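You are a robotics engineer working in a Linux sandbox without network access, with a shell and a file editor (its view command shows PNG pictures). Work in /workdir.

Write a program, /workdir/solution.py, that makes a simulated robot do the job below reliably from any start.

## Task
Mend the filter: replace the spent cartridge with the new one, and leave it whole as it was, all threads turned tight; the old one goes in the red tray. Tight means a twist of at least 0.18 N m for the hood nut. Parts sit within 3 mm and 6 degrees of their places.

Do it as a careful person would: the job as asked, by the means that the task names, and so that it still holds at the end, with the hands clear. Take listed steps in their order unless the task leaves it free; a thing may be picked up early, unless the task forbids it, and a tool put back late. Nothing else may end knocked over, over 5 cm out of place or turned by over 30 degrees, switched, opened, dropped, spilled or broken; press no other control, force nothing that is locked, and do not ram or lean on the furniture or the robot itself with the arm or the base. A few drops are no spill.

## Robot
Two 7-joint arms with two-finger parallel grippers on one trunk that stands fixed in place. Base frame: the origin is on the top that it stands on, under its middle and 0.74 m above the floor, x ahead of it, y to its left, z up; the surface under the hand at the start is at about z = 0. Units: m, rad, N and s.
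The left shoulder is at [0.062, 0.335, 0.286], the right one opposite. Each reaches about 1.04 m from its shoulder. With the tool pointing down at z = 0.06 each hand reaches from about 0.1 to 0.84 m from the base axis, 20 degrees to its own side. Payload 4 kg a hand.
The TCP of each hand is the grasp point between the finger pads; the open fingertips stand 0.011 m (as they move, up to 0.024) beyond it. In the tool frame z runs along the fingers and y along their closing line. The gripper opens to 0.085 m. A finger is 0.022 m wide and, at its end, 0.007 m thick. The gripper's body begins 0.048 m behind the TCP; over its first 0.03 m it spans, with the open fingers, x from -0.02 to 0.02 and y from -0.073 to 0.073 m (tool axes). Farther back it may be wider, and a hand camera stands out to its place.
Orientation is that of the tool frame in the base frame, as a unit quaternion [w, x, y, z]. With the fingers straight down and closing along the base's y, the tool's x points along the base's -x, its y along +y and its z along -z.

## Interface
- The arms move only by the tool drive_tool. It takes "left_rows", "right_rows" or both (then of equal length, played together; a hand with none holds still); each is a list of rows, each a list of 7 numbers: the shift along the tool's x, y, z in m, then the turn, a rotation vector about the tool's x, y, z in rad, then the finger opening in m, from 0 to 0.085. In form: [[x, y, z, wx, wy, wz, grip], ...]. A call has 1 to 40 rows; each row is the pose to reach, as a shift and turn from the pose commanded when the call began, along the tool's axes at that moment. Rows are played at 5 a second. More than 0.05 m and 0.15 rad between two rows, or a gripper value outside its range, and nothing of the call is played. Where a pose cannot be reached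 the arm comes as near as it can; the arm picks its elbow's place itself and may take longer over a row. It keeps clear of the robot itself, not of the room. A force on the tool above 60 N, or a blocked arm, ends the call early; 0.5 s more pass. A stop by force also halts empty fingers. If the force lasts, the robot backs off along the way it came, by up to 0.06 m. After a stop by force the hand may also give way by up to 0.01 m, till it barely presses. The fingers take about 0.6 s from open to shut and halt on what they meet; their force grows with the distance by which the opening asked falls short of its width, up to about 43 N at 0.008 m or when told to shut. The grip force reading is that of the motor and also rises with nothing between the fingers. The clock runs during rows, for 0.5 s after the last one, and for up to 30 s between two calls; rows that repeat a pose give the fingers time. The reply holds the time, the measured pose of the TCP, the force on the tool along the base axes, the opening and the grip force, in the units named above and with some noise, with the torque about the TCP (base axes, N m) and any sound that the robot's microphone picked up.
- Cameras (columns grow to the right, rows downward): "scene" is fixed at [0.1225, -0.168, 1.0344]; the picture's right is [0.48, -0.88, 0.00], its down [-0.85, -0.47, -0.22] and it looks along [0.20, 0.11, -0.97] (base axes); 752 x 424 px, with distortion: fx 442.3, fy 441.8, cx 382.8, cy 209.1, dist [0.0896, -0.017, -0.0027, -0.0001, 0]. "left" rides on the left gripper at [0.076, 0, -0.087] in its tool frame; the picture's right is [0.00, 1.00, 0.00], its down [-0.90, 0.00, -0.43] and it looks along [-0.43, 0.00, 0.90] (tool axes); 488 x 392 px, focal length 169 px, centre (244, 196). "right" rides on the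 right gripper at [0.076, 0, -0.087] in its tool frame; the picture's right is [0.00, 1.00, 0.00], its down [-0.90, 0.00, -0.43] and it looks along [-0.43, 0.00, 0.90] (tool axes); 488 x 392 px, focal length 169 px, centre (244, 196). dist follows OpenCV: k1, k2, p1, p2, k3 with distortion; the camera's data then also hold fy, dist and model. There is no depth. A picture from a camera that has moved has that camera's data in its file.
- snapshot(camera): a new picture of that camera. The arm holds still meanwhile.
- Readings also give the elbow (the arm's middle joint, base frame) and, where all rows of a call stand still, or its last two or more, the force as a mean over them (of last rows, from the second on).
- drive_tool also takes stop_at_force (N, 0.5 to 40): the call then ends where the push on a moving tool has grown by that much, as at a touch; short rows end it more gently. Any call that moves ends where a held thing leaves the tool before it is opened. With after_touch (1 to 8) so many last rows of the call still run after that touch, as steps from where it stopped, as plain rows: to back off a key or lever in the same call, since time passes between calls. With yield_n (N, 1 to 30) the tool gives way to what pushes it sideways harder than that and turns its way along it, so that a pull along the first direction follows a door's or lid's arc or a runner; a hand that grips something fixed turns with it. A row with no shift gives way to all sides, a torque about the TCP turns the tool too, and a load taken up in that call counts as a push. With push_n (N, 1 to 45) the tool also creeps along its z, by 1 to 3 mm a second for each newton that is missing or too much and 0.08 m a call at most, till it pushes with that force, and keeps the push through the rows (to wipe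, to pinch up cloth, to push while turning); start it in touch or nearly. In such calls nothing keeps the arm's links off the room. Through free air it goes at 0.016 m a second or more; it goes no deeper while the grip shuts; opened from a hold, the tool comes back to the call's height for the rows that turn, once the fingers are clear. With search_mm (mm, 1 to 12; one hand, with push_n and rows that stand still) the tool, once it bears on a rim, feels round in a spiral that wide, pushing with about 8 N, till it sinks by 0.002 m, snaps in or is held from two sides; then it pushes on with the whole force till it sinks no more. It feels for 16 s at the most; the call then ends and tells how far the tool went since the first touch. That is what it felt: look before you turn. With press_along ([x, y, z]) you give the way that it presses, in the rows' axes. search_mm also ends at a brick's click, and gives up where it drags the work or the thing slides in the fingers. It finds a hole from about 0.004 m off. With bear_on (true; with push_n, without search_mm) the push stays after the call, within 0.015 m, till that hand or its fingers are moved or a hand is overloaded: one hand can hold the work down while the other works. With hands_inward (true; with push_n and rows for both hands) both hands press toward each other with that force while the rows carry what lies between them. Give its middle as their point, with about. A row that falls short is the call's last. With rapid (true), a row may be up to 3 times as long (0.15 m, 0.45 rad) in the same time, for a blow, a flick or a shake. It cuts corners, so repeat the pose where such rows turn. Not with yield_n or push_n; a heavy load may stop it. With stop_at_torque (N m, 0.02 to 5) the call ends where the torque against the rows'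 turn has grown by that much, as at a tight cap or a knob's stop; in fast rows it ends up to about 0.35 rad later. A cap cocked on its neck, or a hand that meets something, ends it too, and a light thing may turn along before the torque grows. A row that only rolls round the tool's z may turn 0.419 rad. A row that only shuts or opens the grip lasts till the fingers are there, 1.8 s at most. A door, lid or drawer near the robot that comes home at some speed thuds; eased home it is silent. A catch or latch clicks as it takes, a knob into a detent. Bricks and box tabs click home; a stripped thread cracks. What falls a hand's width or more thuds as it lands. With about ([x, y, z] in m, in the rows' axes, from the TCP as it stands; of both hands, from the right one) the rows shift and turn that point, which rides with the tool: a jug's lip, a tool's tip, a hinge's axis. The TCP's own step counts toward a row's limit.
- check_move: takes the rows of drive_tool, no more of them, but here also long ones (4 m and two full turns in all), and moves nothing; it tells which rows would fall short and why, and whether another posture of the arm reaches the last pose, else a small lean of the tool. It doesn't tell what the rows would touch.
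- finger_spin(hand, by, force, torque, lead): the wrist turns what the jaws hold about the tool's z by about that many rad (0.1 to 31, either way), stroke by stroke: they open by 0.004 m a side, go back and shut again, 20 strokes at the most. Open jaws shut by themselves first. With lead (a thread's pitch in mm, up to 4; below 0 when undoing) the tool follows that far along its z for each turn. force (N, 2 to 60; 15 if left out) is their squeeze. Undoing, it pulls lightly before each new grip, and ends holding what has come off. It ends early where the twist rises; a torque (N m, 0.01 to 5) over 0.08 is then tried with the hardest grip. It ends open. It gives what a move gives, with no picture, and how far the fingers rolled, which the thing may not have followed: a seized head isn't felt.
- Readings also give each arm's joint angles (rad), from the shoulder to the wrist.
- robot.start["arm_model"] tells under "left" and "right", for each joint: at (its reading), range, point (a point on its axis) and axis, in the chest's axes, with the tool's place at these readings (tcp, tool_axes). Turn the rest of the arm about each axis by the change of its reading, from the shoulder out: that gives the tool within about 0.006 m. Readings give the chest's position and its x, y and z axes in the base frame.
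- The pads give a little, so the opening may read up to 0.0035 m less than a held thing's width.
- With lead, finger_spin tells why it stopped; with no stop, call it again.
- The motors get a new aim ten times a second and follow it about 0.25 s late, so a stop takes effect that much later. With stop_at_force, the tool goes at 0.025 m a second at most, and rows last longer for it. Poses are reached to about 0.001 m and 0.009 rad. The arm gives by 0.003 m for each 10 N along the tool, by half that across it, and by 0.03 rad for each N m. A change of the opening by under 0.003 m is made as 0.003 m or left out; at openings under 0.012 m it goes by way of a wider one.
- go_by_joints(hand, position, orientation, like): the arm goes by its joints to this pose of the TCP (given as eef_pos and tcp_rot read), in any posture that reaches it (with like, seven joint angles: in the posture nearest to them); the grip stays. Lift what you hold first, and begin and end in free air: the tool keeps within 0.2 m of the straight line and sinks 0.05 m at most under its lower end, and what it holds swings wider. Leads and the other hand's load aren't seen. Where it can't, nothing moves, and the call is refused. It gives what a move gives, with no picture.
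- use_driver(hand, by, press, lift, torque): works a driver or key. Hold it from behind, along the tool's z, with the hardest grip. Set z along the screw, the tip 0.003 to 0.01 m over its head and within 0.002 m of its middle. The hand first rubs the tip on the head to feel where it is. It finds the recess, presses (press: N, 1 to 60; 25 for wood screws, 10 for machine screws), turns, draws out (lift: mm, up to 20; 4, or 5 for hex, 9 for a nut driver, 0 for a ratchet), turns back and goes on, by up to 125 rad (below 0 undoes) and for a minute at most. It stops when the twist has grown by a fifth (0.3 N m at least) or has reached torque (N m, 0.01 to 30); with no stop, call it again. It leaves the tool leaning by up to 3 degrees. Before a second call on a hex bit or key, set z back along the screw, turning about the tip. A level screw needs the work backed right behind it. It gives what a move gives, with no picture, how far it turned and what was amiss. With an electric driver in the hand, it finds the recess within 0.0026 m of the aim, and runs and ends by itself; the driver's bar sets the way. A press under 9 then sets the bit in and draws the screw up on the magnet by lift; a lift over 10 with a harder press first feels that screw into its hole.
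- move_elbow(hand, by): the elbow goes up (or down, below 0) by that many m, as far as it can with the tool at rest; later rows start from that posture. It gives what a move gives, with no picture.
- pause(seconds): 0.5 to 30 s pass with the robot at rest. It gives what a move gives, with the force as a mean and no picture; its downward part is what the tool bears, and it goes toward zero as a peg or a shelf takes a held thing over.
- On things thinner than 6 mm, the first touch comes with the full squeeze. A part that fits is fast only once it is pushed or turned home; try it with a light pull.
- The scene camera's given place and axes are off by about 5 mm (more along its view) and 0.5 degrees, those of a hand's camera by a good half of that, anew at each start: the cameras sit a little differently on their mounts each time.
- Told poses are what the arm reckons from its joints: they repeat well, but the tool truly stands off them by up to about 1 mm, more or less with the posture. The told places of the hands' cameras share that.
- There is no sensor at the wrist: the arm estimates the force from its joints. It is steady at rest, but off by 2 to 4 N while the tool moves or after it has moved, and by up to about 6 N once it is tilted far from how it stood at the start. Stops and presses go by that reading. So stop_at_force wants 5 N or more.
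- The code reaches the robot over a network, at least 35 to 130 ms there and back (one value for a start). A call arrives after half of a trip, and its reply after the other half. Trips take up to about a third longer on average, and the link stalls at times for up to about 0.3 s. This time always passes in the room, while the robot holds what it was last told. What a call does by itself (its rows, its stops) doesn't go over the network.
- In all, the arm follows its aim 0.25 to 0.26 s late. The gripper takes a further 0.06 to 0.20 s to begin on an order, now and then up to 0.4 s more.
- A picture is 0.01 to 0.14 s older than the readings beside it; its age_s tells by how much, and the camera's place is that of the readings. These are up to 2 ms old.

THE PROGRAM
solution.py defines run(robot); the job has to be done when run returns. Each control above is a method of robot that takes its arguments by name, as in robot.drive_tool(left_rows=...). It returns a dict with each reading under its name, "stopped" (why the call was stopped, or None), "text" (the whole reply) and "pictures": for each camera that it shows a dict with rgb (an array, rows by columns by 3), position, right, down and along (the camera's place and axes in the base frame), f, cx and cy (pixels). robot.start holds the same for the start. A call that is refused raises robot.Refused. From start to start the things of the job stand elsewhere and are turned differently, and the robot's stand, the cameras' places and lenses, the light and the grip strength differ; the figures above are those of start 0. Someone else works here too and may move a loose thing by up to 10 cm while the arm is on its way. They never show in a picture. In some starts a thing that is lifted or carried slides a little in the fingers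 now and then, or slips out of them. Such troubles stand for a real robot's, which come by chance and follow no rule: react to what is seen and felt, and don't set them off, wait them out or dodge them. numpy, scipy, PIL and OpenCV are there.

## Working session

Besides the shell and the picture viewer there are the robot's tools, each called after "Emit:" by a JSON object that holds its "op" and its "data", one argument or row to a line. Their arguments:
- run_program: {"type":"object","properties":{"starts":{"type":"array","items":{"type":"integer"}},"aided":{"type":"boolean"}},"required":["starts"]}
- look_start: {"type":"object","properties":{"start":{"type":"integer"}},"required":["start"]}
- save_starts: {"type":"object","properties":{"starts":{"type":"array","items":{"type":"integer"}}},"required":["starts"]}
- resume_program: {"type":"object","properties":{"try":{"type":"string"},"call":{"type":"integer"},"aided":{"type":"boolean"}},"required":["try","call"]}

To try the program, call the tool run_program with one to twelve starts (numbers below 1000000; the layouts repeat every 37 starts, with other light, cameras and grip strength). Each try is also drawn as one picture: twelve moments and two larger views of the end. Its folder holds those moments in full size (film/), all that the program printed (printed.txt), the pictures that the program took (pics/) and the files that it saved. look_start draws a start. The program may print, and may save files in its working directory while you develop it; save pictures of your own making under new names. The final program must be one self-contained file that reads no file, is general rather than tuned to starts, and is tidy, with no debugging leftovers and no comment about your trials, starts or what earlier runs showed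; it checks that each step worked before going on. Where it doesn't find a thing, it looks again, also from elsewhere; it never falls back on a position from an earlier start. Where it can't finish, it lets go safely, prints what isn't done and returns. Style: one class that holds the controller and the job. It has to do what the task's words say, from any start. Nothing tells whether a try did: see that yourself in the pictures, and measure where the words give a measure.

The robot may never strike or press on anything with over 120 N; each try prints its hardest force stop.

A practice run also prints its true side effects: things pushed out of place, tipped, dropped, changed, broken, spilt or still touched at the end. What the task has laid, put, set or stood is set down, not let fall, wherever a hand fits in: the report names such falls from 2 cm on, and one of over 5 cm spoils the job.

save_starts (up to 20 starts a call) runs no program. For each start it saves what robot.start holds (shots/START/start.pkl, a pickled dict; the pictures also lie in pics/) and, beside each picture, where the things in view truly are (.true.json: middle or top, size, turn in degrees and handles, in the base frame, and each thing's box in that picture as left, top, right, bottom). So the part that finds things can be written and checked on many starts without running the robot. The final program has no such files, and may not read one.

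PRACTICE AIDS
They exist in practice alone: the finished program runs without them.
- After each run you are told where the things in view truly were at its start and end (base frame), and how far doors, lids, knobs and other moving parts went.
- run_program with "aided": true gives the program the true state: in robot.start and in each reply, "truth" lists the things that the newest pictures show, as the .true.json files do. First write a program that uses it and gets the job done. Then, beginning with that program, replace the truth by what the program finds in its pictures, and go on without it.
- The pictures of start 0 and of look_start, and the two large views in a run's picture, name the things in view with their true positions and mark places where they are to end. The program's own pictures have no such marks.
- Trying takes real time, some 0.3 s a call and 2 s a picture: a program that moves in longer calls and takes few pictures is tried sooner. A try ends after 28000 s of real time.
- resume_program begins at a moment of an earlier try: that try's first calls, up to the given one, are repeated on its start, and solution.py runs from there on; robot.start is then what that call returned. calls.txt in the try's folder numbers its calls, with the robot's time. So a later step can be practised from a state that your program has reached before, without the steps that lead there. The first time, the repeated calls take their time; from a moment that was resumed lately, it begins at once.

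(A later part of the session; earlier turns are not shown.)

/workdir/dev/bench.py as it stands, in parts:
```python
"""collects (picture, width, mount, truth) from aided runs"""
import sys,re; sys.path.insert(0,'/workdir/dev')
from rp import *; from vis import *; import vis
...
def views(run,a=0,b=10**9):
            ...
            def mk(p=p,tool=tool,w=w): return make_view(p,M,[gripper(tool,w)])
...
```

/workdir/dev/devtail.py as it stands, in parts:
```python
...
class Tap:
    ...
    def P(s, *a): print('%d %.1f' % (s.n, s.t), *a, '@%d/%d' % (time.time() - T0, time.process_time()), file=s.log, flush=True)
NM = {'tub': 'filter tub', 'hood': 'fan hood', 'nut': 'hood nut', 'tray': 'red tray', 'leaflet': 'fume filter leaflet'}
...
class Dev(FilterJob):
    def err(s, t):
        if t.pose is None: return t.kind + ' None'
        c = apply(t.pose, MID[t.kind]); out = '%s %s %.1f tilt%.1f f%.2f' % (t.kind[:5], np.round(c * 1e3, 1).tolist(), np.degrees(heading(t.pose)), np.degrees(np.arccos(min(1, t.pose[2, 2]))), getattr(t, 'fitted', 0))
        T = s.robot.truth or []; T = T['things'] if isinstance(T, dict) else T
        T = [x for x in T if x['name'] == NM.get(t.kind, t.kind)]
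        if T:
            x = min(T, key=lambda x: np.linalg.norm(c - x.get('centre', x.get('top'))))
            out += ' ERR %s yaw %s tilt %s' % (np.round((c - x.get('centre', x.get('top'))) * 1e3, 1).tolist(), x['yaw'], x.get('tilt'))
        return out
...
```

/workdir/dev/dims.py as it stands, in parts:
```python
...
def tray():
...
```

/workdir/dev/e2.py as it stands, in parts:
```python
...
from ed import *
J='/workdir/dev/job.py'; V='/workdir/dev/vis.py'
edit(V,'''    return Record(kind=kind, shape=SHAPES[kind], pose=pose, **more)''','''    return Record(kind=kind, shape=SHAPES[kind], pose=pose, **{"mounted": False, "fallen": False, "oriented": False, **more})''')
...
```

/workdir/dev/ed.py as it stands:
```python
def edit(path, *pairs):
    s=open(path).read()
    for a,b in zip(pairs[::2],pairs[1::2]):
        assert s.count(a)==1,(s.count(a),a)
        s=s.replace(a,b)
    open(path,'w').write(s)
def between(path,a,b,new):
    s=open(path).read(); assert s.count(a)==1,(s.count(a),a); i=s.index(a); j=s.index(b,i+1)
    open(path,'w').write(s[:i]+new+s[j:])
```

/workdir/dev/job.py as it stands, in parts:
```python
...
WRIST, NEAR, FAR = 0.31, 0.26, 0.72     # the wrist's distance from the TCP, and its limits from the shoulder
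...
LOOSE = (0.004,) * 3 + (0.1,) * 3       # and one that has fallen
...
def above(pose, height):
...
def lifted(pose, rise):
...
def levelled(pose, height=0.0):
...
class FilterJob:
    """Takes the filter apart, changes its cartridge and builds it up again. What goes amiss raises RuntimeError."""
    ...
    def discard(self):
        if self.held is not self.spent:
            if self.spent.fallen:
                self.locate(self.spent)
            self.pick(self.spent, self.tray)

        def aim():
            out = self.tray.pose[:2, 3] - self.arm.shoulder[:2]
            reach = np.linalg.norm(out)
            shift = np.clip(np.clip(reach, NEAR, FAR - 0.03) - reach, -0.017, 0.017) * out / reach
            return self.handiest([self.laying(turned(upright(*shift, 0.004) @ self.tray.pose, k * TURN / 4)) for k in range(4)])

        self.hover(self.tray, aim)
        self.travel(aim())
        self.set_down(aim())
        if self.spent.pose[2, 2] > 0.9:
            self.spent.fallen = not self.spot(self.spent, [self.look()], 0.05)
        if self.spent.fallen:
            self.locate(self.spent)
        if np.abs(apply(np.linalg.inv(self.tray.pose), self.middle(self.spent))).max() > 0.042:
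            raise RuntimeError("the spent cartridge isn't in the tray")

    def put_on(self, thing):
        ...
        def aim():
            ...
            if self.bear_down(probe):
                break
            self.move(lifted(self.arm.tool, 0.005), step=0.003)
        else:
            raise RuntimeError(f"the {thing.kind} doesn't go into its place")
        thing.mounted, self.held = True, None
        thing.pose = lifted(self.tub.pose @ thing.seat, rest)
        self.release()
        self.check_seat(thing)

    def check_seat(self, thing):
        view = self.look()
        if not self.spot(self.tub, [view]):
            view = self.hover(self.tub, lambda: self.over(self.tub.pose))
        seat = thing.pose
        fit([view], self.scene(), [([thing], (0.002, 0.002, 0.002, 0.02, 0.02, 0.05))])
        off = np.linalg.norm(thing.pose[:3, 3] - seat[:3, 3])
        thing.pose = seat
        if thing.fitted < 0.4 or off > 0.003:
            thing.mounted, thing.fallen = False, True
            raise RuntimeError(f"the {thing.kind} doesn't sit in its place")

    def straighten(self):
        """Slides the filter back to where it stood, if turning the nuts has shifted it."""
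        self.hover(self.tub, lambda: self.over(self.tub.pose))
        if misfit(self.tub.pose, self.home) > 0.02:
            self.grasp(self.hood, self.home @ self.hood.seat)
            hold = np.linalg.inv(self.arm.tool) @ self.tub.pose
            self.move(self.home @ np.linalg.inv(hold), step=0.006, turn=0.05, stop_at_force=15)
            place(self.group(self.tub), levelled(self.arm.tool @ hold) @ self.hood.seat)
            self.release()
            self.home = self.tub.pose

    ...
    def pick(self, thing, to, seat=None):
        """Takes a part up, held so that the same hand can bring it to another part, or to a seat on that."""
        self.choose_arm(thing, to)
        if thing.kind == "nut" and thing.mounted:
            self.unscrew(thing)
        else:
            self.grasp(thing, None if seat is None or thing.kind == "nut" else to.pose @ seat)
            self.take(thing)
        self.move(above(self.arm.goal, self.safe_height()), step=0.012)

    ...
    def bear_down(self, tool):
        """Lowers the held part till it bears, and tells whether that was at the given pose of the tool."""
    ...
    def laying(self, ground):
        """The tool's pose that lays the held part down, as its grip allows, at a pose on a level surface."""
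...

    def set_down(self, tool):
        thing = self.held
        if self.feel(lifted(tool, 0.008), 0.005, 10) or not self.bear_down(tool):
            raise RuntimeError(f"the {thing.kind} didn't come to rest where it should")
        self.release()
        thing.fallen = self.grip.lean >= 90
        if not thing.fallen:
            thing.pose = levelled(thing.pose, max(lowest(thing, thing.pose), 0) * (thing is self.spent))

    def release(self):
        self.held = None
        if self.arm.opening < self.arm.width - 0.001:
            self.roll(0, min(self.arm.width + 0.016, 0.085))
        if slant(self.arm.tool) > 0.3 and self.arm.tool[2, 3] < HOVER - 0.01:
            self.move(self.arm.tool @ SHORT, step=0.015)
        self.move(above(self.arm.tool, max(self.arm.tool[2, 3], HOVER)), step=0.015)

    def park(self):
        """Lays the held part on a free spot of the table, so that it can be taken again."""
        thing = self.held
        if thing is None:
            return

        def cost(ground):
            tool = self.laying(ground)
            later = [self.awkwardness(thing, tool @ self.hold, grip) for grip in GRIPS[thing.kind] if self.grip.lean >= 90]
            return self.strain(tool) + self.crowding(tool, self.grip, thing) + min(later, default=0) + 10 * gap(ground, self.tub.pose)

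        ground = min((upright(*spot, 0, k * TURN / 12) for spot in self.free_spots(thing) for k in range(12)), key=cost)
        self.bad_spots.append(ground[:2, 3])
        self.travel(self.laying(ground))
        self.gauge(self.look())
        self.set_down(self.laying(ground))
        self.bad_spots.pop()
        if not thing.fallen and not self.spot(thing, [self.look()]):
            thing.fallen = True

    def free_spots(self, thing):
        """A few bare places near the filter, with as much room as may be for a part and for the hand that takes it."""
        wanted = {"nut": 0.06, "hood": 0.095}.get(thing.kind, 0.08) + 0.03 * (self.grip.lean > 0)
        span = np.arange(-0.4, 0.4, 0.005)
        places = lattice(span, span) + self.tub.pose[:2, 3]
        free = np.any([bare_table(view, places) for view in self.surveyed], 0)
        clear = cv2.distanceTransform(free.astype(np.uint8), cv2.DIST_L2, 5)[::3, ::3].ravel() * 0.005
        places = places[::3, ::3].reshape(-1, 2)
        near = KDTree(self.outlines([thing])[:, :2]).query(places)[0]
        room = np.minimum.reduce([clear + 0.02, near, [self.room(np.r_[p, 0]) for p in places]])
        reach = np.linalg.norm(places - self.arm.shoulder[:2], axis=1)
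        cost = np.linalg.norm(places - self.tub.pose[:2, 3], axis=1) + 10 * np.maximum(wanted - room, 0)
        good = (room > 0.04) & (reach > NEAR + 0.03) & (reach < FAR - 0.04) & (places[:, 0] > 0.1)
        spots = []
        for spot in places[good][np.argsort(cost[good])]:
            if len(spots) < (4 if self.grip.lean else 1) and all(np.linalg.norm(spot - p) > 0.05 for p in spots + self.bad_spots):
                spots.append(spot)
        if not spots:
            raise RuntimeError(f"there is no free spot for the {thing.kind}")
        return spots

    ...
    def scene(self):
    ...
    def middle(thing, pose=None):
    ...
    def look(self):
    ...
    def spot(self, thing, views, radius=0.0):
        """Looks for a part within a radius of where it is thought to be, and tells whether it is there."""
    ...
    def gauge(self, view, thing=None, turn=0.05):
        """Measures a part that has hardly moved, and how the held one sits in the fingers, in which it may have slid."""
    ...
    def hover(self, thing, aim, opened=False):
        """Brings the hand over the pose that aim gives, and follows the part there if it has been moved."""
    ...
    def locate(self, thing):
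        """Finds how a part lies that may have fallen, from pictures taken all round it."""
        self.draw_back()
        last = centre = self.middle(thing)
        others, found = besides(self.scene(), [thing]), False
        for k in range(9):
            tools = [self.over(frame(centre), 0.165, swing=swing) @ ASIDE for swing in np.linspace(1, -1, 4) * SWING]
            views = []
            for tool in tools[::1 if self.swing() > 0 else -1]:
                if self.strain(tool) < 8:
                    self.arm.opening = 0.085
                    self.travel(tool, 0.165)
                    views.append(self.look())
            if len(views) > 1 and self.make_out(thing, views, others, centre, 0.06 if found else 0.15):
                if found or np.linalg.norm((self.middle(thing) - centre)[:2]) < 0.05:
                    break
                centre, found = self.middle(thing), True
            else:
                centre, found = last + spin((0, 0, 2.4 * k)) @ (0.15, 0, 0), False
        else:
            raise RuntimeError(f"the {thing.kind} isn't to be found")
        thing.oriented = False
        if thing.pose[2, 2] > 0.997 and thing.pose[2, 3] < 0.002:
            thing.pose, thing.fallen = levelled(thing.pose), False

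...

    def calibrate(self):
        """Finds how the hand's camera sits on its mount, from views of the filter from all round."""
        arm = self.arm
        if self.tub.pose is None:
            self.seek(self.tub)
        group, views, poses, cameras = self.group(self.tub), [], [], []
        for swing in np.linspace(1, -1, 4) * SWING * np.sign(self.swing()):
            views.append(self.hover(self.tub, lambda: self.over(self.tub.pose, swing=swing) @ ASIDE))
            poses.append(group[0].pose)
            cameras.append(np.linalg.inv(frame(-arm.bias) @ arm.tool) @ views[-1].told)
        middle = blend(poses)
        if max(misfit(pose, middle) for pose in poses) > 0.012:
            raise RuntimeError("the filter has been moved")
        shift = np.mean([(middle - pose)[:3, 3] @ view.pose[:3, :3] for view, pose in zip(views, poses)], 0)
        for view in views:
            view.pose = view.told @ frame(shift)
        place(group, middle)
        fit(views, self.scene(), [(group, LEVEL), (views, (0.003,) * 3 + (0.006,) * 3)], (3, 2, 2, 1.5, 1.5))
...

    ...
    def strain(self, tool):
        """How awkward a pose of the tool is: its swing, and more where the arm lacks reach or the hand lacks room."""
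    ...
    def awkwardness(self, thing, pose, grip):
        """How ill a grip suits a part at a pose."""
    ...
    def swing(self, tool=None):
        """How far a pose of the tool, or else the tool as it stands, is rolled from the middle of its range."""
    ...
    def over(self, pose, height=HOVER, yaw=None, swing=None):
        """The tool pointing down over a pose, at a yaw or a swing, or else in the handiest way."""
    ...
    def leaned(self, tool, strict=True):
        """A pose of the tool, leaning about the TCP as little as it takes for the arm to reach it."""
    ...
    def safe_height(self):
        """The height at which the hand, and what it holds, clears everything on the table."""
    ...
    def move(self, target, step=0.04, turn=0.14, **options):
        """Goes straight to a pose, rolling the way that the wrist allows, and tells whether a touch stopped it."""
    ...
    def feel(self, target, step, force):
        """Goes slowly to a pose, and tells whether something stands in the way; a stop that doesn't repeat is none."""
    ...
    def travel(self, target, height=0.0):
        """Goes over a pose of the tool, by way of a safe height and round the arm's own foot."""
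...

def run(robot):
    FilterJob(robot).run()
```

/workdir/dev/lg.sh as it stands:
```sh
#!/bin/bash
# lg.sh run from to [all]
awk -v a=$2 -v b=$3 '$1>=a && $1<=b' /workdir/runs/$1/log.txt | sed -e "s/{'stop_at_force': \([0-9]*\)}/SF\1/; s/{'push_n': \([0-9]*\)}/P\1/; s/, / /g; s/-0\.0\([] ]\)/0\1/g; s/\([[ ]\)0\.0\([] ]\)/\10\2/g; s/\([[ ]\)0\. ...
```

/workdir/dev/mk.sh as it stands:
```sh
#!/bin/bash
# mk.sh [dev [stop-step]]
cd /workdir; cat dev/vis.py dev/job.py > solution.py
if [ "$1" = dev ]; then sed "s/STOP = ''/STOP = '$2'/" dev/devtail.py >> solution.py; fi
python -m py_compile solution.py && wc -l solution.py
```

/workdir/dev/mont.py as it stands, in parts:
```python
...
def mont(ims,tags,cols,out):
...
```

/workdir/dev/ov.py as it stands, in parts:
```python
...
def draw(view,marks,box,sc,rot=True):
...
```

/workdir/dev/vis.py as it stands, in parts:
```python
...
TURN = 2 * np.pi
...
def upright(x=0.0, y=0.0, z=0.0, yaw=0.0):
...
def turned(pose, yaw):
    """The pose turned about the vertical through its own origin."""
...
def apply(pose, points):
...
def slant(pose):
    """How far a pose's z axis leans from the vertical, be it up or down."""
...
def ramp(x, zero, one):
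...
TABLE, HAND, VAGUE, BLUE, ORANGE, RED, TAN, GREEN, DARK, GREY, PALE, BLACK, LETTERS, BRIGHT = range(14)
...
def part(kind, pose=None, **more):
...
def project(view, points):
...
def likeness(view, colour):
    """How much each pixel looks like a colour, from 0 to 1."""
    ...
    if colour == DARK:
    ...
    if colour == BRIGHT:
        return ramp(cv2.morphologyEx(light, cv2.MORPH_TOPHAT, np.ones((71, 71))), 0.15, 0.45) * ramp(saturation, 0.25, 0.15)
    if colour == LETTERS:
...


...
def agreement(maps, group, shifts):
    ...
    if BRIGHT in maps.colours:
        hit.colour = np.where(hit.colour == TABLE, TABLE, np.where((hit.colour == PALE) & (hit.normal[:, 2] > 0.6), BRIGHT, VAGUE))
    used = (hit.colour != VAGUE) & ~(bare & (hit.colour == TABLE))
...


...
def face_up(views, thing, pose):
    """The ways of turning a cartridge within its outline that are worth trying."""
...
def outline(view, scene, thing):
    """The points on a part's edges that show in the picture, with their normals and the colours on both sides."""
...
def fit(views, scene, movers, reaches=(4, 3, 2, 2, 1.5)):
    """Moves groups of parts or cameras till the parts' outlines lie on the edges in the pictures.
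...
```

```bash
cd /workdir && cat > dev/e3.py <<'E'
import sys; sys.path.insert(0,'/workdir/dev')
from ed import *
J='/workdir/dev/job.py'; V='/workdir/dev/vis.py'; D='/workdir/dev/devtail.py'
between(J,'''        def aim():
            out = self.tray''','''        if np.abs(apply(np.linalg.inv(self.tray''','''        def ground():
            out = self.tray.pose[:2, 3] - self.arm.shoulder[:2]
            reach = np.linalg.norm(out)
            shift = np.clip(np.clip(reach, NEAR, FAR - 0.03) - reach, -0.017, 0.017) * out / reach
            floor = upright(*shift, 0.004) @ self.tray.pose
            return min((turned(floor, k * TURN / 4) for k in range(4)), key=lambda pose: self.strain(self.laying(pose)))

        self.hover(self.tray, lambda: self.laying(ground()))
        self.set_down(ground())
        if self.spent.fallen:
            self.locate(self.spent)
''')
between(J,'    def set_down(self','    def release(','''    def set_down(self, ground):
        thing = self.held
        self.travel(self.laying(ground))
        self.gauge(self.look())
        tool = self.laying(ground)
        if self.feel(lifted(tool, 0.008), 0.005, 10) or not self.bear_down(tool):
            raise RuntimeError(f"the {thing.kind} didn't come to rest where it should")
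        self.release()
        thing.fallen = self.grip.lean >= 90
        if not thing.fallen:
            thing.pose = levelled(thing.pose, ground[2, 3])
            thing.fallen = not self.spot(thing, [self.look()])

''')
between(J,'''        self.travel(self.laying(ground))
        self.gauge(self.look())
        self.set_down(self.laying''','    def free_spots(','''        self.set_down(ground)
        self.bad_spots.pop()

''')
between(J,'''        self.check_seat(thing)

    def check_seat''','    def straighten(','''        if not self.seated(thing):
            thing.mounted, thing.fallen = False, True
            raise RuntimeError(f"the {thing.kind} doesn't sit in its place")

    def seated(self, thing):
        view = self.look()
        if not self.spot(self.tub, [view]):
            view = self.hover(self.tub, lambda: self.over(self.tub.pose))
        seat = thing.pose
        fit([view], self.scene(), [([thing], (0.002, 0.002, 0.002, 0.02, 0.02, 0.05))])
        off = np.linalg.norm(thing.pose[:3, 3] - seat[:3, 3])
        thing.pose = seat
        return thing.fitted > 0.4 and off < 0.003

''')
edit(J,'''            self.check_seat(thing)
        self.move(above(self.arm.tool, 0.22))''','''            if not self.seated(thing):
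                raise RuntimeError(f"the {thing.kind} doesn't sit in its place")
        self.move(self.leaned(above(self.arm.tool, 0.22)))''',
'''        self.move(above(self.arm.goal, self.safe_height()), step=0.012)''','''        self.move(self.leaned(above(self.arm.goal, self.safe_height())), step=0.012)''',
'''self.strain(tool) < 8:''','''self.strain(self.leaned(tool, strict=False)) < 3:''')
edit(V,'''        return ramp(cv2.morphologyEx(light, cv2.MORPH_TOPHAT, np.ones((71, 71))), 0.15, 0.45) * ramp(saturation, 0.25, 0.15)''',
'''        bright = ramp(cv2.morphologyEx(light, cv2.MORPH_TOPHAT, np.ones((71, 71))), 0.15, 0.45)
        stark = np.maximum(bright, ramp(light, -0.5, -0.9)) * ramp(saturation, 0.25, 0.15)
        return cv2.morphologyEx(np.maximum(stark, likeness(view, GREEN)), cv2.MORPH_CLOSE, np.ones((3, 3)))''',
'''np.where((hit.colour == PALE) & (hit.normal[:, 2] > 0.6), BRIGHT, VAGUE))''','''np.where(hit.normal[:, 2] > 0.6, BRIGHT, VAGUE))''')
between(D,'    def check_seat(','    def calibrate(','''    def seated(s, thing):
        r = super().seated(thing); s.robot.P('  seat', r, s.err(thing)); return r
    def make_out(s, thing, views, *a):
        pickle.dump((s.robot.n, thing.kind, views, [(t.kind, t.pose) for t in a[0]], a[1:], s.robot.truth), open('mo%d.pkl' % s.robot.n, 'wb'))
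        r = super().make_out(thing, views, *a); s.robot.P('  LOCATE', r, len(views), np.round(FS, 2), s.err(thing)); return r
    def squeeze(s, thing, opening):
        if thing.fallen: s.robot.P('  GRIP', thing.kind, s.grip.lean, 'slant %.0f swing %.2f' % (np.degrees(slant(s.arm.tool)), s.swing()), 'cost %.1f' % s.awkwardness(thing, thing.pose, s.grip))
        super().squeeze(thing, opening)
''')
edit(D,'''def run(robot):''','''FS = []; _sf = search_fallen
def search_fallen(*a):
    r = _sf(*a); FS[:] = [x[0] for x in r]; return r
def run(robot):''','np.arccos(min(1, t.pose[2, 2]))','np.arccos(np.clip(t.pose[2, 2], -1, 1))')
E
python dev/e3.py && dev/mk.sh && python dev/undef.py && cat > dev/t24.py <<'E'
import sys,time; sys.path.insert(0,'/workdir/dev')
from bench import *
from ov import draw
exec(open('/workdir/dev/job.py').read())
ims=[];tags=[]
for run,ns,kind in (('019_start7',(281,284,287,291),'new cartridge'),('019_start11',(343,346,349,353),'new cartridge'),('019_start30',(147,),'hood'),('019_start3',(165,168,171,175),'spent cartridge')):
    L=[x for x in views(run,ns[0]-1,ns[-1]+1)]
    V=[mk() for i,mk,*_ in L]; T=[x[4] for x in L if any(NM.get(t['name'])==kind for t in x[4] or [])][0]
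    t=[t for t in T if NM.get(t['name'])==kind][0]; c=np.array(t['centre'])
    others=[s for s in scene(T) if s.kind!=kind]; th=part(kind,np.eye(4)); t0=time.time()
    R=search_fallen(V,th,[o for o in others if o.kind not in('tub','hood')],c+(.03,.02,0),.15)
    best=(0,None)
    for sc,pose in R:
        for th.pose in face_up(V,th,pose) if 'cartridge' in kind else [pose]:
            fit(V,others+[th],[([th],LOOSE)])
            print(run,len(V),'%.2f %.2f'%(sc,th.fitted),(FilterJob.middle(th)-c)*1e3,'tilt %.0f/%s'%(np.degrees(np.arccos(th.pose[2,2])),t['tilt']),'%.1fs'%(time.time()-t0))
            if sc+th.fitted>best[0]: best=(sc+th.fitted,th.pose)
    th.pose=best[1]; v=V[0]; p=project(v,c).astype(int); r=int(0.06*169/np.linalg.norm(v.pose[:3,3]-c))
    ims.append(draw(v,[(outline(v,others+[th],th).pixels,'red')],(p[0]-r,p[1]-r,p[0]+r,p[1]+r),150/r).resize((300,300))); tags.append(run)
mont(ims,tags,4,'dev/a.png')
E
python dev/t24.py
```

```text
1387 solution.py
undefined set()
undefined attr set()
unused {'run'} {'__init__'}
long [350, 963, 1034, 1256]
019_start7 4 0.54 0.55 [-0.53  3.08  7.03] tilt 87/90 9.9s
019_start7 4 0.54 0.50 [-0.94  3.48  7.29] tilt 87/90 10.4s
019_start7 4 0.54 0.77 [1.73 1.29 3.81] tilt 87/90 10.8s
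019_start11 4 0.55 0.13 [  62.33 -144.05   12.91] tilt 153/90 9.9s
019_start11 4 0.55 0.14 [  66.76 -137.48   13.06] tilt 137/90 10.3s
019_start11 4 0.54 0.11 [  66.5  -150.83    4.34] tilt 166/90 10.8s
019_start30 1 0.97 0.95 [-0.14 -0.26  0.69] tilt 180/180 1.6s
019_start30 1 0.96 0.95 [-0.13 -0.36  0.55] tilt 180/180 1.7s
019_start30 1 0.96 0.95 [-0.12 -0.36  0.56] tilt 180/180 1.7s
019_start3 4 0.95 0.81 [-2.13  0.04 -0.47] tilt 42/42 7.9s
019_start3 4 0.95 0.63 [-2.36  0.03 -0.66] tilt 55/42 8.0s
019_start3 4 0.95 0.58 [-3.71  0.59 -3.64] tilt 85/42 8.2s
019_start3 4 0.95 0.81 [-2.18  0.05 -0.45] tilt 42/42 8.3s
019_start3 4 0.95 0.63 [-2.36  0.04 -0.69] tilt 55/42 8.4s
019_start3 4 0.95 0.61 [-0.26 -2.12  2.27] tilt 87/42 8.5s
019_start3 4 0.94 0.82 [-2.07 -0.   -0.46] tilt 42/42 8.6s
019_start3 4 0.94 0.61 [-2.63 -0.04 -0.06] tilt 55/42 8.7s
019_start3 4 0.94 0.61 [-5.85 -0.57  2.11] tilt 86/42 8.8s
```

```bash
cd /workdir && dev/mk.sh dev
```

```text
1462 solution.py
```

Emit:
{"op": "run_program", "data": {
  "starts": [1,2,3,7,9,11,12,13,18,30],
  "aided": true
}}

```text
start 1: the program ran to its end; ended at 826 s after 511 calls; force stops 0; side effects: none; picture: runs/020_start1/film.png
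truly, at the start (base frame, m): filter tub middle [0.276, -0.043, 0.033], turned -100.0 degrees; new cartridge middle [0.244, -0.188, 0.028], turned -177.0 degrees; fan hood middle [0.276, -0.043, 0.066], turned -100.0 degrees; hood nut middle [0.286, 0.015, 0.072], turned -100.0 degrees; hood nut middle [0.266, -0.1, 0.072], turned -100.0 degrees; red tray top [0.288, 0.148, 0.004], turned -18.0 degrees; fume filter leaflet middle [0.614, 0.05, 0.133], turned -87.0 degrees; extruder cover middle [0.39, -0.395, 0.007], turned -84.0 degrees; scrap tray middle [0.288, 0.148, 0.013], turned -18.0 degrees; extruder body middle [0.38, -0.495, 0.011], turned -98.0 degrees; tension lever middle [0.27, -0.429, 0.007], turned -80.0 degrees
truly, at the end (base frame, m): filter tub middle [0.275, -0.05, 0.033], turned -106.0 degrees; fan hood middle [0.274, -0.049, 0.066], turned -106.0 degrees; hood nut middle [0.29, 0.005, 0.072], turned 32.0 degrees; hood nut middle [0.259, -0.106, 0.072], turned 47.0 degrees; spent cartridge middle [0.289, 0.149, 0.032], turned -18.0 degrees; red tray top [0.288, 0.148, 0.004], turned -18.0 degrees; scrap tray middle [0.288, 0.148, 0.013], turned -18.0 degrees; pivot bush middle [0.28, -0.52, 0.008], turned -90.0 degrees; fume filter leaflet middle [0.614, 0.05, 0.133], turned -87.0 degrees; tension lever middle [0.27, -0.429, 0.007], turned -80.0 degrees; extruder body middle [0.38, -0.495, 0.011], turned -98.0 degrees; idler bearing middle [0.28, -0.74, 0.004], turned -90.0 degrees; extruder cover middle [0.39, -0.395, 0.007], turned -84.0 degrees; feed knob middle [0.355, -0.73, 0.007], turned 90.0 degrees; drive gear middle [0.28, -0.8, 0.007], turned 90.0 degrees; cap screw middle [0.395, -0.8, 0.022], turned 90.0 degrees
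A nut is tight; the twist on it read 0.45 N m.
A nut is tight; the twist on it read 0.28 N m.
The filter is mended.

start 2: the program ran to its end; ended at 845 s after 503 calls; force stops 0; side effects: none; picture: runs/020_start2/film.png
truly, at the start (base frame, m): filter tub middle [0.343, -0.03, 0.033], turned -35.0 degrees; new cartridge middle [0.288, -0.183, 0.028], turned 171.0 degrees; fan hood middle [0.343, -0.03, 0.066], turned -35.0 degrees; hood nut middle [0.296, 0.003, 0.072], turned -35.0 degrees; hood nut middle [0.391, -0.063, 0.072], turned -35.0 degrees; red tray top [0.274, 0.157, 0.004], turned -106.0 degrees; fume filter leaflet middle [0.542, 0.056, 0.133], turned -91.0 degrees; scrap tray middle [0.274, 0.157, 0.013], turned -106.0 degrees; extruder cover middle [0.34, -0.445, 0.007], turned -84.0 degrees; extruder body middle [0.33, -0.545, 0.011], turned -98.0 degrees; tension lever middle [0.22, -0.479, 0.007], turned -80.0 degrees
truly, at the end (base frame, m): filter tub middle [0.337, -0.032, 0.033], turned -41.0 degrees; fan hood middle [0.336, -0.033, 0.066], turned -41.0 degrees; hood nut middle [0.293, 0.006, 0.072], turned 111.0 degrees; hood nut middle [0.381, -0.07, 0.072], turned 79.0 degrees; spent cartridge middle [0.275, 0.159, 0.032], turned -16.0 degrees; red tray top [0.274, 0.157, 0.004], turned -106.0 degrees; fume filter leaflet middle [0.542, 0.056, 0.133], turned -91.0 degrees; scrap tray middle [0.274, 0.157, 0.013], turned -106.0 degrees; extruder body middle [0.33, -0.545, 0.011], turned -98.0 degrees; pivot bush middle [0.23, -0.57, 0.008], turned -90.0 degrees; tension lever middle [0.22, -0.479, 0.007], turned -80.0 degrees; extruder cover middle [0.34, -0.445, 0.007], turned -84.0 degrees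; extruder leaflet middle [0.559, -0.68, 0.133], turned -90.0 degrees; feed knob middle [0.305, -0.78, 0.007], turned 90.0 degrees; idler bearing middle [0.23, -0.79, 0.004], turned -90.0 degrees
A nut is tight; the twist on it read 0.46 N m.
A nut is tight; the twist on it read 0.35 N m.
The filter is mended.

start 3: the program ran to its end; ended at 420 s after 211 calls; force stops 0; side effects: none; picture: runs/020_start3/film.png
truly, at the start (base frame, m): filter tub middle [0.3, 0.004, 0.033], turned -116.0 degrees; new cartridge middle [0.425, -0.162, 0.028], turned 88.0 degrees; fan hood middle [0.3, 0.004, 0.066], turned -116.0 degrees; hood nut middle [0.326, 0.056, 0.072], turned -116.0 degrees; hood nut middle [0.275, -0.048, 0.072], turned -116.0 degrees; red tray top [0.39, 0.21, 0.004], turned -64.0 degrees; scrap tray middle [0.39, 0.21, 0.013], turned -64.0 degrees; fume filter leaflet middle [0.596, 0.038, 0.133], turned -94.0 degrees; extruder cover middle [0.39, -0.395, 0.007], turned -84.0 degrees; tension lever middle [0.27, -0.429, 0.007], turned -80.0 degrees; extruder body middle [0.38, -0.495, 0.011], turned -98.0 degrees
truly, at the end (base frame, m): filter tub middle [0.284, -0.001, 0.033], turned -100.0 degrees; new cartridge middle [0.425, -0.162, 0.028], turned 88.0 degrees; fan hood middle [0.12, -0.146, 0.02], turned -15.0 degrees; hood nut middle [0.202, 0.021, 0.021], turned 38.0 degrees; hood nut middle [0.379, -0.041, 0.021], turned 90.0 degrees; spent cartridge middle [0.287, -0.001, 0.036], turned -100.0 degrees; red tray top [0.39, 0.21, 0.004], turned -64.0 degrees; tension lever middle [0.27, -0.429, 0.007], turned -80.0 degrees; pivot bush middle [0.28, -0.52, 0.008], turned -90.0 degrees; extruder body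 middle [0.38, -0.495, 0.011], turned -98.0 degrees; extruder cover middle [0.39, -0.395, 0.007], turned -84.0 degrees; extruder leaflet middle [0.609, -0.63, 0.133], turned -90.0 degrees; feed knob middle [0.355, -0.73, 0.007], turned 90.0 degrees; idler bearing middle [0.28, -0.74, 0.004], turned -90.0 degrees
While trying to take the hood off: the hood slipped out of the fingers
While trying to take the hood off: the hood slipped out of the fingers
While trying to take the hood off: the arm doesn't get to where it should
While trying to take the hood off: the arm doesn't get to where it should
While trying to take the hood off: the arm doesn't get to where it should
Not done: take the hood off; put the spent cartridge in the tray; put the new cartridge in; put the hood on; put the first nut on; tighten the first nut; put the second nut on; tighten the second nut; set the filter straight; check the result

start 7: the program ran to its end; ended at 1125 s after 449 calls; force stops 0; side effects: none; picture: runs/020_start7/film.png
truly, at the start (base frame, m): filter tub middle [0.493, 0.383, 0.033], turned -113.0 degrees; new cartridge middle [0.599, 0.311, 0.028], turned 9.0 degrees; fan hood middle [0.493, 0.383, 0.066], turned -113.0 degrees; hood nut middle [0.515, 0.436, 0.072], turned -113.0 degrees; hood nut middle [0.47, 0.329, 0.072], turned -113.0 degrees; red tray top [0.723, 0.468, 0.004], turned -146.0 degrees; extruder cover middle [0.35, 0.081, 0.007], turned -129.0 degrees; extruder body middle [0.272, 0.018, 0.011], turned -143.0 degrees; tension lever middle [0.241, 0.142, 0.007], turned -125.0 degrees; pivot bush middle [0.184, 0.071, 0.008], turned -135.0 degrees; extruder leaflet middle [0.338, -0.24, 0.133], turned -135.0 degrees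; scrap tray middle [0.723, 0.468, 0.013], turned -146.0 degrees; fume filter leaflet middle [0.733, 0.149, 0.133], turned -138.0 degrees
truly, at the end (base frame, m): filter tub middle [0.492, 0.4, 0.033], turned -107.0 degrees; new cartridge middle [0.599, 0.311, 0.028], turned 9.0 degrees; fan hood middle [0.491, 0.4, 0.066], turned -107.0 degrees; hood nut middle [0.397, 0.41, 0.021], turned 84.0 degrees; hood nut middle [0.604, 0.406, 0.021], turned 70.0 degrees; red tray top [0.723, 0.468, 0.004], turned -146.0 degrees; tension lever middle [0.241, 0.142, 0.007], turned -125.0 degrees; extruder cover middle [0.35, 0.081, 0.007], turned -129.0 degrees; extruder leaflet middle [0.338, -0.24, 0.133], turned -135.0 degrees; extruder body middle [0.272, 0.018, 0.011], turned -143.0 degrees; pivot bush middle [0.184, 0.071, 0.008], turned -135.0 degrees; fume filter leaflet middle [0.733, 0.149, 0.133], turned -138.0 degrees; hex screwdriver middle [0.008, -0.265, 0.076], turned -135.0 degrees; feed knob middle [0.088, -0.131, 0.007], turned 45.0 degrees; scrap tray middle [0.723, 0.468, 0.013], turned -146.0 degrees; cap screw middle [0.043, -0.233, 0.022], turned 45.0 degrees
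While trying to take the hood off: the hood slipped out of the fingers
While trying to take the hood off: the hood isn't to be found
While trying to take the hood off: the hood isn't to be found
While trying to take the hood off: the hood isn't to be found
While trying to take the hood off: the hood isn't to be found
Not done: take the hood off; put the spent cartridge in the tray; put the new cartridge in; put the hood on; put the first nut on; tighten the first nut; put the second nut on; tighten the second nut; set the filter straight; check the result

start 9: the program ran to its end; ended at 582 s after 300 calls; force stops 0; side effects: none; picture: runs/020_start9/film.png
truly, at the start (base frame, m): filter tub middle [0.55, 0.532, 0.033], turned -163.0 degrees; new cartridge middle [0.526, 0.287, 0.028], turned -44.0 degrees; fan hood middle [0.55, 0.532, 0.066], turned -163.0 degrees; hood nut middle [0.605, 0.549, 0.072], turned -163.0 degrees; hood nut middle [0.494, 0.515, 0.072], turned -163.0 degrees; red tray top [0.745, 0.673, 0.004], turned -125.0 degrees; extruder body middle [0.343, 0.088, 0.011], turned -143.0 degrees; extruder cover middle [0.421, 0.152, 0.007], turned -129.0 degrees; extruder leaflet middle [0.409, -0.169, 0.133], turned -135.0 degrees; pivot bush middle [0.255, 0.141, 0.008], turned -135.0 degrees; tension lever middle [0.312, 0.213, 0.007], turned -125.0 degrees; feed knob middle [0.159, -0.06, 0.007], turned 45.0 degrees
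truly, at the end (base frame, m): filter tub middle [0.548, 0.564, 0.033], turned 170.0 degrees; fan hood middle [0.549, 0.565, 0.066], turned 170.0 degrees; hood nut middle [0.605, 0.554, 0.074], turned 179.0 degrees; hood nut middle [0.585, 0.431, 0.021], turned -8.0 degrees; spent cartridge middle [0.733, 0.668, 0.032], turned -125.0 degrees; red tray top [0.745, 0.673, 0.004], turned -125.0 degrees; scrap tray middle [0.745, 0.673, 0.013], turned -125.0 degrees; hex screwdriver middle [0.079, -0.194, 0.076], turned -135.0 degrees; extruder leaflet middle [0.409, -0.169, 0.133], turned -135.0 degrees; fume filter leaflet middle [0.817, 0.255, 0.133], turned -137.0 degrees; feed knob middle [0.159, -0.06, 0.007], turned 45.0 degrees; idler bearing middle [0.099, -0.014, 0.004], turned -135.0 degrees; drive gear middle [0.057, -0.057, 0.007], turned 45.0 degrees; extruder body middle [0.343, 0.088, 0.011], turned -143.0 degrees; pressure spring middle [0.018, -0.117, 0.009], turned -135.0 degrees; spring rest middle [0.018, -0.117, 0.003], turned -135.0 degrees
While trying to take the second nut off: the nut slipped out of the fingers
While trying to tighten the first nut: the hood isn't seen where it should be
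While trying to tighten the first nut: the hood isn't seen where it should be
While trying to tighten the first nut: the hood isn't seen where it should be
While trying to tighten the first nut: the hood isn't seen where it should be
While trying to tighten the first nut: the hood isn't seen where it should be
Not done: tighten the first nut; put the second nut on; tighten the second nut; set the filter straight; check the result

start 11: the program ran to its end; ended at 846 s after 510 calls; force stops 0; side effects: none; picture: runs/020_start11/film.png
truly, at the start (base frame, m): filter tub middle [0.473, 0.049, 0.033], turned -9.0 degrees; new cartridge middle [0.46, -0.075, 0.028], turned -36.0 degrees; fan hood middle [0.473, 0.049, 0.066], turned -9.0 degrees; hood nut middle [0.416, 0.058, 0.072], turned -9.0 degrees; hood nut middle [0.531, 0.04, 0.072], turned -9.0 degrees; red tray top [0.179, 0.076, 0.004], turned 26.0 degrees; fume filter leaflet middle [0.536, 0.273, 0.133], turned -5.0 degrees; scrap tray middle [0.179, 0.076, 0.013], turned 26.0 degrees
truly, at the end (base frame, m): filter tub middle [0.475, 0.05, 0.033], turned -8.0 degrees; new cartridge middle [0.476, 0.053, 0.036], turned -8.0 degrees; fan hood middle [0.475, 0.049, 0.066], turned -8.0 degrees; hood nut middle [0.418, 0.058, 0.072], turned -175.0 degrees; hood nut middle [0.533, 0.041, 0.072], turned 161.0 degrees; spent cartridge middle [0.178, 0.078, 0.032], turned 118.0 degrees; red tray top [0.179, 0.076, 0.004], turned 26.0 degrees; fume filter leaflet middle [0.536, 0.273, 0.133], turned -5.0 degrees; scrap tray middle [0.179, 0.076, 0.013], turned 26.0 degrees; extruder cover middle [0.795, 0.09, 0.007], turned 6.0 degrees; tension lever middle [0.829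, -0.03, 0.007], turned 10.0 degrees
A nut is tight; the twist on it read 0.30 N m.
A nut is tight; the twist on it read 0.39 N m.
The filter is mended.

start 12: the program ran to its end; ended at 860 s after 508 calls; force stops 0; side effects: none; picture: runs/020_start12/film.png
truly, at the start (base frame, m): filter tub middle [0.192, -0.136, 0.033], turned -117.0 degrees; new cartridge middle [0.216, 0.023, 0.028], turned 114.0 degrees; fan hood middle [0.192, -0.136, 0.066], turned -117.0 degrees; hood nut middle [0.219, -0.084, 0.072], turned -117.0 degrees; hood nut middle [0.165, -0.187, 0.072], turned -117.0 degrees; red tray top [0.188, 0.186, 0.004], turned -115.0 degrees; fume filter leaflet middle [0.448, -0.143, 0.133], turned -94.0 degrees; scrap tray middle [0.188, 0.186, 0.013], turned -115.0 degrees; extruder cover middle [0.24, -0.445, 0.007], turned -84.0 degrees; extruder body middle [0.23, -0.545, 0.011], turned -98.0 degrees
truly, at the end (base frame, m): filter tub middle [0.193, -0.13, 0.033], turned -118.0 degrees; fan hood middle [0.193, -0.129, 0.066], turned -118.0 degrees; hood nut middle [0.22, -0.078, 0.072], turned 29.0 degrees; hood nut middle [0.166, -0.181, 0.072], turned 85.0 degrees; spent cartridge middle [0.199, 0.177, 0.032], turned -27.0 degrees; red tray top [0.188, 0.186, 0.004], turned -115.0 degrees; fume filter leaflet middle [0.448, -0.143, 0.133], turned -94.0 degrees; extruder body middle [0.23, -0.545, 0.011], turned -98.0 degrees; tension lever middle [0.12, -0.479, 0.007], turned -80.0 degrees; scrap tray middle [0.188, 0.186, 0.013], turned -115.0 degrees; extruder cover middle [0.24, -0.445, 0.007], turned -84.0 degrees; feed knob middle [0.205, -0.78, 0.007], turned 90.0 degrees; extruder leaflet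 middle [0.459, -0.68, 0.133], turned -90.0 degrees; idler bearing middle [0.13, -0.79, 0.004], turned -90.0 degrees; drive gear middle [0.13, -0.85, 0.007], turned 90.0 degrees
While trying to take the hood off: the arm doesn't get to where it should
A nut is tight; the twist on it read 0.43 N m.
A nut is tight; the twist on it read 0.32 N m.
The filter is mended.

start 13: the program ran to its end; ended at 227 s after 110 calls; force stops 0; side effects: none; picture: runs/020_start13/film.png
truly, at the start (base frame, m): filter tub middle [0.266, -0.066, 0.033], turned -111.0 degrees; new cartridge middle [0.166, -0.212, 0.028], turned -156.0 degrees; fan hood middle [0.266, -0.066, 0.066], turned -111.0 degrees; hood nut middle [0.287, -0.012, 0.072], turned -111.0 degrees; hood nut middle [0.245, -0.12, 0.072], turned -111.0 degrees; red tray top [0.252, 0.217, 0.004], turned -89.0 degrees; fume filter leaflet middle [0.506, 0.025, 0.133], turned -91.0 degrees; extruder cover middle [0.29, -0.395, 0.007], turned -84.0 degrees; extruder body middle [0.28, -0.495, 0.011], turned -98.0 degrees; extruder leaflet middle [0.509, -0.63, 0.133], turned -90.0 degrees; scrap tray middle [0.252, 0.217, 0.013], turned -89.0 degrees; tension lever middle [0.17, -0.429, 0.007], turned -80.0 degrees
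truly, at the end (base frame, m): filter tub middle [0.253, -0.072, 0.033], turned -84.0 degrees; new cartridge middle [0.166, -0.212, 0.028], turned -156.0 degrees; fan hood middle [0.253, -0.072, 0.066], turned -84.0 degrees; hood nut middle [0.168, -0.051, 0.021], turned 47.0 degrees; hood nut middle [0.26, -0.13, 0.074], turned 135.0 degrees; red tray top [0.252, 0.217, 0.004], turned -89.0 degrees; fume filter leaflet middle [0.506, 0.025, 0.133], turned -91.0 degrees; extruder cover middle [0.29, -0.395, 0.007], turned -84.0 degrees; tension lever middle [0.17, -0.429, 0.007], turned -80.0 degrees; extruder body middle [0.28, -0.495, 0.011], turned -98.0 degrees; scrap tray middle [0.252, 0.217, 0.013], turned -89.0 degrees; extruder leaflet middle [0.509, -0.63, 0.133], turned -90.0 degrees; feed knob middle [0.255, -0.73, 0.007], turned 90.0 degrees; idler bearing middle [0.18, -0.74, 0.004], turned -90.0 degrees; hex screwdriver middle [0.293, -0.881, 0.076], turned -90.0 degrees; drive gear middle [0.18, -0.8, 0.007], turned 90.0 degrees
While trying to take the second nut off: the hood isn't seen where it should be
While trying to take the second nut off: the hood isn't seen where it should be
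While trying to take the second nut off: the hood isn't seen where it should be
While trying to take the second nut off: the hood isn't seen where it should be
While trying to take the second nut off: the hood isn't seen where it should be
Not done: take the second nut off; take the hood off; put the spent cartridge in the tray; put the new cartridge in; put the hood on; put the first nut on; tighten the first nut; put the second nut on; tighten the second nut; set the filter straight; check the result

start 18: the program ran to its end; ended at 842 s after 511 calls; force stops 0; side effects: none; picture: runs/020_start18/film.png
truly, at the start (base frame, m): filter tub middle [0.226, -0.017, 0.033], turned -115.0 degrees; new cartridge middle [0.28, -0.198, 0.028], turned -26.0 degrees; fan hood middle [0.226, -0.017, 0.066], turned -115.0 degrees; hood nut middle [0.25, 0.036, 0.072], turned -115.0 degrees; hood nut middle [0.201, -0.069, 0.072], turned -115.0 degrees; red tray top [0.194, 0.241, 0.004], turned -103.0 degrees; fume filter leaflet middle [0.487, 0.037, 0.133], turned -81.0 degrees; scrap tray middle [0.194, 0.241, 0.013], turned -103.0 degrees; extruder cover middle [0.29, -0.395, 0.007], turned -84.0 degrees
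truly, at the end (base frame, m): filter tub middle [0.225, -0.02, 0.033], turned -115.0 degrees; new cartridge middle [0.226, -0.02, 0.036], turned -115.0 degrees; fan hood middle [0.224, -0.019, 0.066], turned -115.0 degrees; hood nut middle [0.249, 0.033, 0.072], turned 2.0 degrees; hood nut middle [0.2, -0.073, 0.072], turned 19.0 degrees; spent cartridge middle [0.196, 0.239, 0.032], turned -102.0 degrees; red tray top [0.194, 0.241, 0.004], turned -103.0 degrees; fume filter leaflet middle [0.487, 0.037, 0.133], turned -81.0 degrees; scrap tray middle [0.194, 0.241, 0.013], turned -103.0 degrees; extruder cover middle [0.29, -0.395, 0.007], turned -84.0 degrees
A nut is tight; the twist on it read 0.34 N m.
A nut is tight; the twist on it read 0.36 N m.
The filter is mended.

start 30: the program ran to its end; ended at 1106 s after 463 calls; force stops 0; side effects: none; picture: runs/020_start30/film.png
truly, at the start (base frame, m): filter tub middle [0.64, 0.449, 0.033], turned -114.0 degrees; new cartridge middle [0.603, 0.291, 0.028], turned -98.0 degrees; fan hood middle [0.64, 0.449, 0.066], turned -114.0 degrees; hood nut middle [0.664, 0.502, 0.072], turned -114.0 degrees; hood nut middle [0.617, 0.396, 0.072], turned -114.0 degrees; red tray top [0.786, 0.578, 0.004], turned -118.0 degrees; extruder body middle [0.308, 0.053, 0.011], turned -143.0 degrees; extruder leaflet middle [0.374, -0.204, 0.133], turned -135.0 degrees; extruder cover middle [0.385, 0.117, 0.007], turned -129.0 degrees; pivot bush middle [0.219, 0.106, 0.008], turned -135.0 degrees; tension lever middle [0.277, 0.178, 0.007], turned -125.0 degrees; feed knob middle [0.124, -0.095, 0.007], turned 45.0 degrees
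truly, at the end (base frame, m): filter tub middle [0.631, 0.443, 0.033], turned -103.0 degrees; new cartridge middle [0.6, 0.298, 0.028], turned -109.0 degrees; fan hood middle [0.532, 0.583, 0.02], turned -150.0 degrees; hood nut middle [0.542, 0.467, 0.021], turned 91.0 degrees; hood nut middle [0.726, 0.403, 0.021], turned 70.0 degrees; spent cartridge middle [0.773, 0.574, 0.032], turned -27.0 degrees; red tray top [0.786, 0.578, 0.004], turned -118.0 degrees; extruder cover middle [0.385, 0.117, 0.007], turned -129.0 degrees; tension lever middle [0.277, 0.178, 0.007], turned -125.0 degrees; extruder body middle [0.308, 0.053, 0.011], turned -143.0 degrees; extruder leaflet middle [0.374, -0.204, 0.133], turned -135.0 degrees; pivot bush middle [0.219, 0.106, 0.008], turned -135.0 degrees; fume filter leaflet middle [0.853, 0.277, 0.133], turned -138.0 degrees; feed knob middle [0.124, -0.095, 0.007], turned 45.0 degrees; idler bearing middle [0.064, -0.05, 0.004], turned -135.0 degrees
While trying to put the new cartridge in: the new cartridge slipped out of the fingers
While trying to put the new cartridge in: the new cartridge isn't to be found
While trying to put the new cartridge in: the new cartridge isn't to be found
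While trying to put the new cartridge in: the new cartridge isn't to be found
While trying to put the new cartridge in: the new cartridge isn't to be found
Not done: put the new cartridge in; put the hood on; put the first nut on; tighten the first nut; put the second nut on; tighten the second nut; set the filter straight; check the result
```

```bash
cd /workdir && W=175 dev/lg.sh 020_start3 144 190 | cut -d@ -f1 | head -30; grep -m2 -i "short\|reach\|near" runs/020_start3/log.txt | cut -c1-420; echo; grep -m2 -i "short\|reach\|near" runs/020_start12/log.txt | cut -c1-420
```

```text
144 305.1 gauge tub [282.5 -1.1 33.0] -99.7 tilt0.0 f0.78 ERR [-1.5 -.1 0] yaw -100.0 tilt 0 
146 307.7 gauge tub [282.6 -1.2 33.0] -99.7 tilt0.0 f0.75 ERR [-1.4 -.2 0] yaw -100.0 tilt 0 
149 310.6 gauge tub [282.2 -1.1 33.0] -99.8 tilt0.0 f0.63 ERR [-1.8 -.1 0] yaw -100.0 tilt 0 
151 315.0 TROUBLE the hood slipped out of the fingers ['put_aside' 'stand_up' 'park' 'set_down' 'travel' 'move' 'drive'] 
162 332.1 LOCATE True 4 [.96 .96 .96] hood [178.1 -164.7 21.1] -50.1 tilt178.9 f0.73 ERR [-.9 -.7 1.1] yaw -50.0 tilt 180 
169 351.5 LOCATE True 3 [.96 .96 .96] hood [178.2 -164.7 20.3] -50.2 tilt179.6 f0.74 ERR [-.8 -.7 .3] yaw -50.0 tilt 180 
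173 366.1 gauge hood [177.9 -165.2 20.4] -50.1 tilt179.9 f0.97 ERR [-1.1 -1.2 .4] yaw -50.0 tilt 180 
175 368.4 gauge hood [177.9 -165.2 20.3] -50.1 tilt179.7 f0.91 ERR [-1.1 -1.2 .3] yaw -50.0 tilt 180 
176 369.6 GRIP hood 135 slant 45 swing -1.16 cost 9.4 
178 371.2 gauge hood [177.6 -164.8 20.4] -50.1 tilt179.6 f0.88 ERR [-1.4 -.8 .4] yaw -50.0 tilt 180 
180 376.5 TROUBLE the hood slipped out of the fingers ['put_aside' 'stand_up' 'park' 'set_down' 'travel' 'move' 'drive'] 
190 394.3 LOCATE True 3 [.96 .96 .95] hood [119.2 -146.5 20.7] -15.5 tilt179.2 f0.72 ERR [-.8 -.5 .7] yaw -15.0 tilt 180 
```

```bash
cd /workdir && for r in 9 13; do n=$(grep -m1 "TROUBLE the hood isn't seen" runs/020_start$r/log.txt | cut -d' ' -f1); W=150 dev/lg.sh 020_start$r $((n-9)) $((n+5)) | cut -d@ -f1; done; for r in 7 30; do grep LOCATE runs/020_start$r/log.txt | head -3 | cut -c1-170; done
```

```text
282 556.0 gauge tub [550.6 533.6 33.0] -159.8 tilt0.0 f0.69 ERR [.6 -.4 0] yaw -160.0 tilt 0 
287 570.2 gauge tub [550.9 533.0 33.0] -159.8 tilt0.0 f0.13 ERR [2.9 -31.0 0] yaw 170.0 tilt 0 
287 570.2 TROUBLE the hood isn't seen where it should be ['tighten' 'regrip' 'gauge' 'gauge'] 
290 573.7 gauge tub [551.0 532.1 33.0] -159.1 tilt0.0 f0.18 ERR [3.0 -31.9 0] yaw 170.0 tilt 0 
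290 573.7 TROUBLE the hood isn't seen where it should be ['tighten' 'reach_for' 'gauge' 'gauge'] 
92 201.8 gauge tub [265.8 -72.0 33.0] -96.9 tilt0.0 f0.56 ERR [-.2 0 0] yaw -97.0 tilt 0 
97 215.4 gauge tub [264.7 -72.3 33.0] -95.1 tilt0.0 f0.22 ERR [11.7 -.3 0] yaw -84.0 tilt 0 
97 215.4 TROUBLE the hood isn't seen where it should be ['put_aside' 'pick' 'unscrew' 'regrip' 'gauge' 'gauge'] 
100 218.3 gauge tub [264.4 -72.3 33.0] -94.6 tilt0.0 f0.16 ERR [11.4 -.3 0] yaw -84.0 tilt 0 
100 218.3 TROUBLE the hood isn't seen where it should be ['put_aside' 'pick' 'unscrew' 'reach_for' 'gauge' 'gauge'] 
162 335.7   LOCATE False 4 [0.54 0.54 0.53] hood [493.7, 400.9, 20.0] 72.9 tilt0.0 f0.19 ERR [2.7, 0.9, -46.0] yaw -107.0 tilt 0 @692/41
170 358.0   LOCATE False 4 [0.45 0.44 0.45] hood [493.7, 400.9, 20.0] 72.9 tilt0.0 f0.24 ERR [2.7, 0.9, -46.0] yaw -107.0 tilt 0 @731/53
178 382.2   LOCATE False 4 [0.42 0.43 0.42] hood [493.7, 400.9, 20.0] 72.9 tilt0.0 f0.18 ERR [2.7, 0.9, -46.0] yaw -107.0 tilt 0 @772/65
203 398.4   LOCATE False 4 [0.46 0.45 0.45] new c [603.3, 291.3, 28.0] -97.3 tilt0.0 f0.17 ERR [3.3, -6.7, 0.0] yaw -109.0 tilt 0 @777/44
210 421.7   LOCATE False 3 [0.47 0.44 0.43] new c [603.3, 291.3, 28.0] -97.3 tilt0.0 f0.10 ERR [3.3, -6.7, 0.0] yaw -109.0 tilt 0 @810/53
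218 442.2   LOCATE True 4 [0.56 0.55 0.55] new c [599.6, 297.6, 28.3] -108.7 tilt0.4 f0.85 ERR [-0.4, -0.4, 0.3] yaw -109.0 tilt 0 @845/63
```

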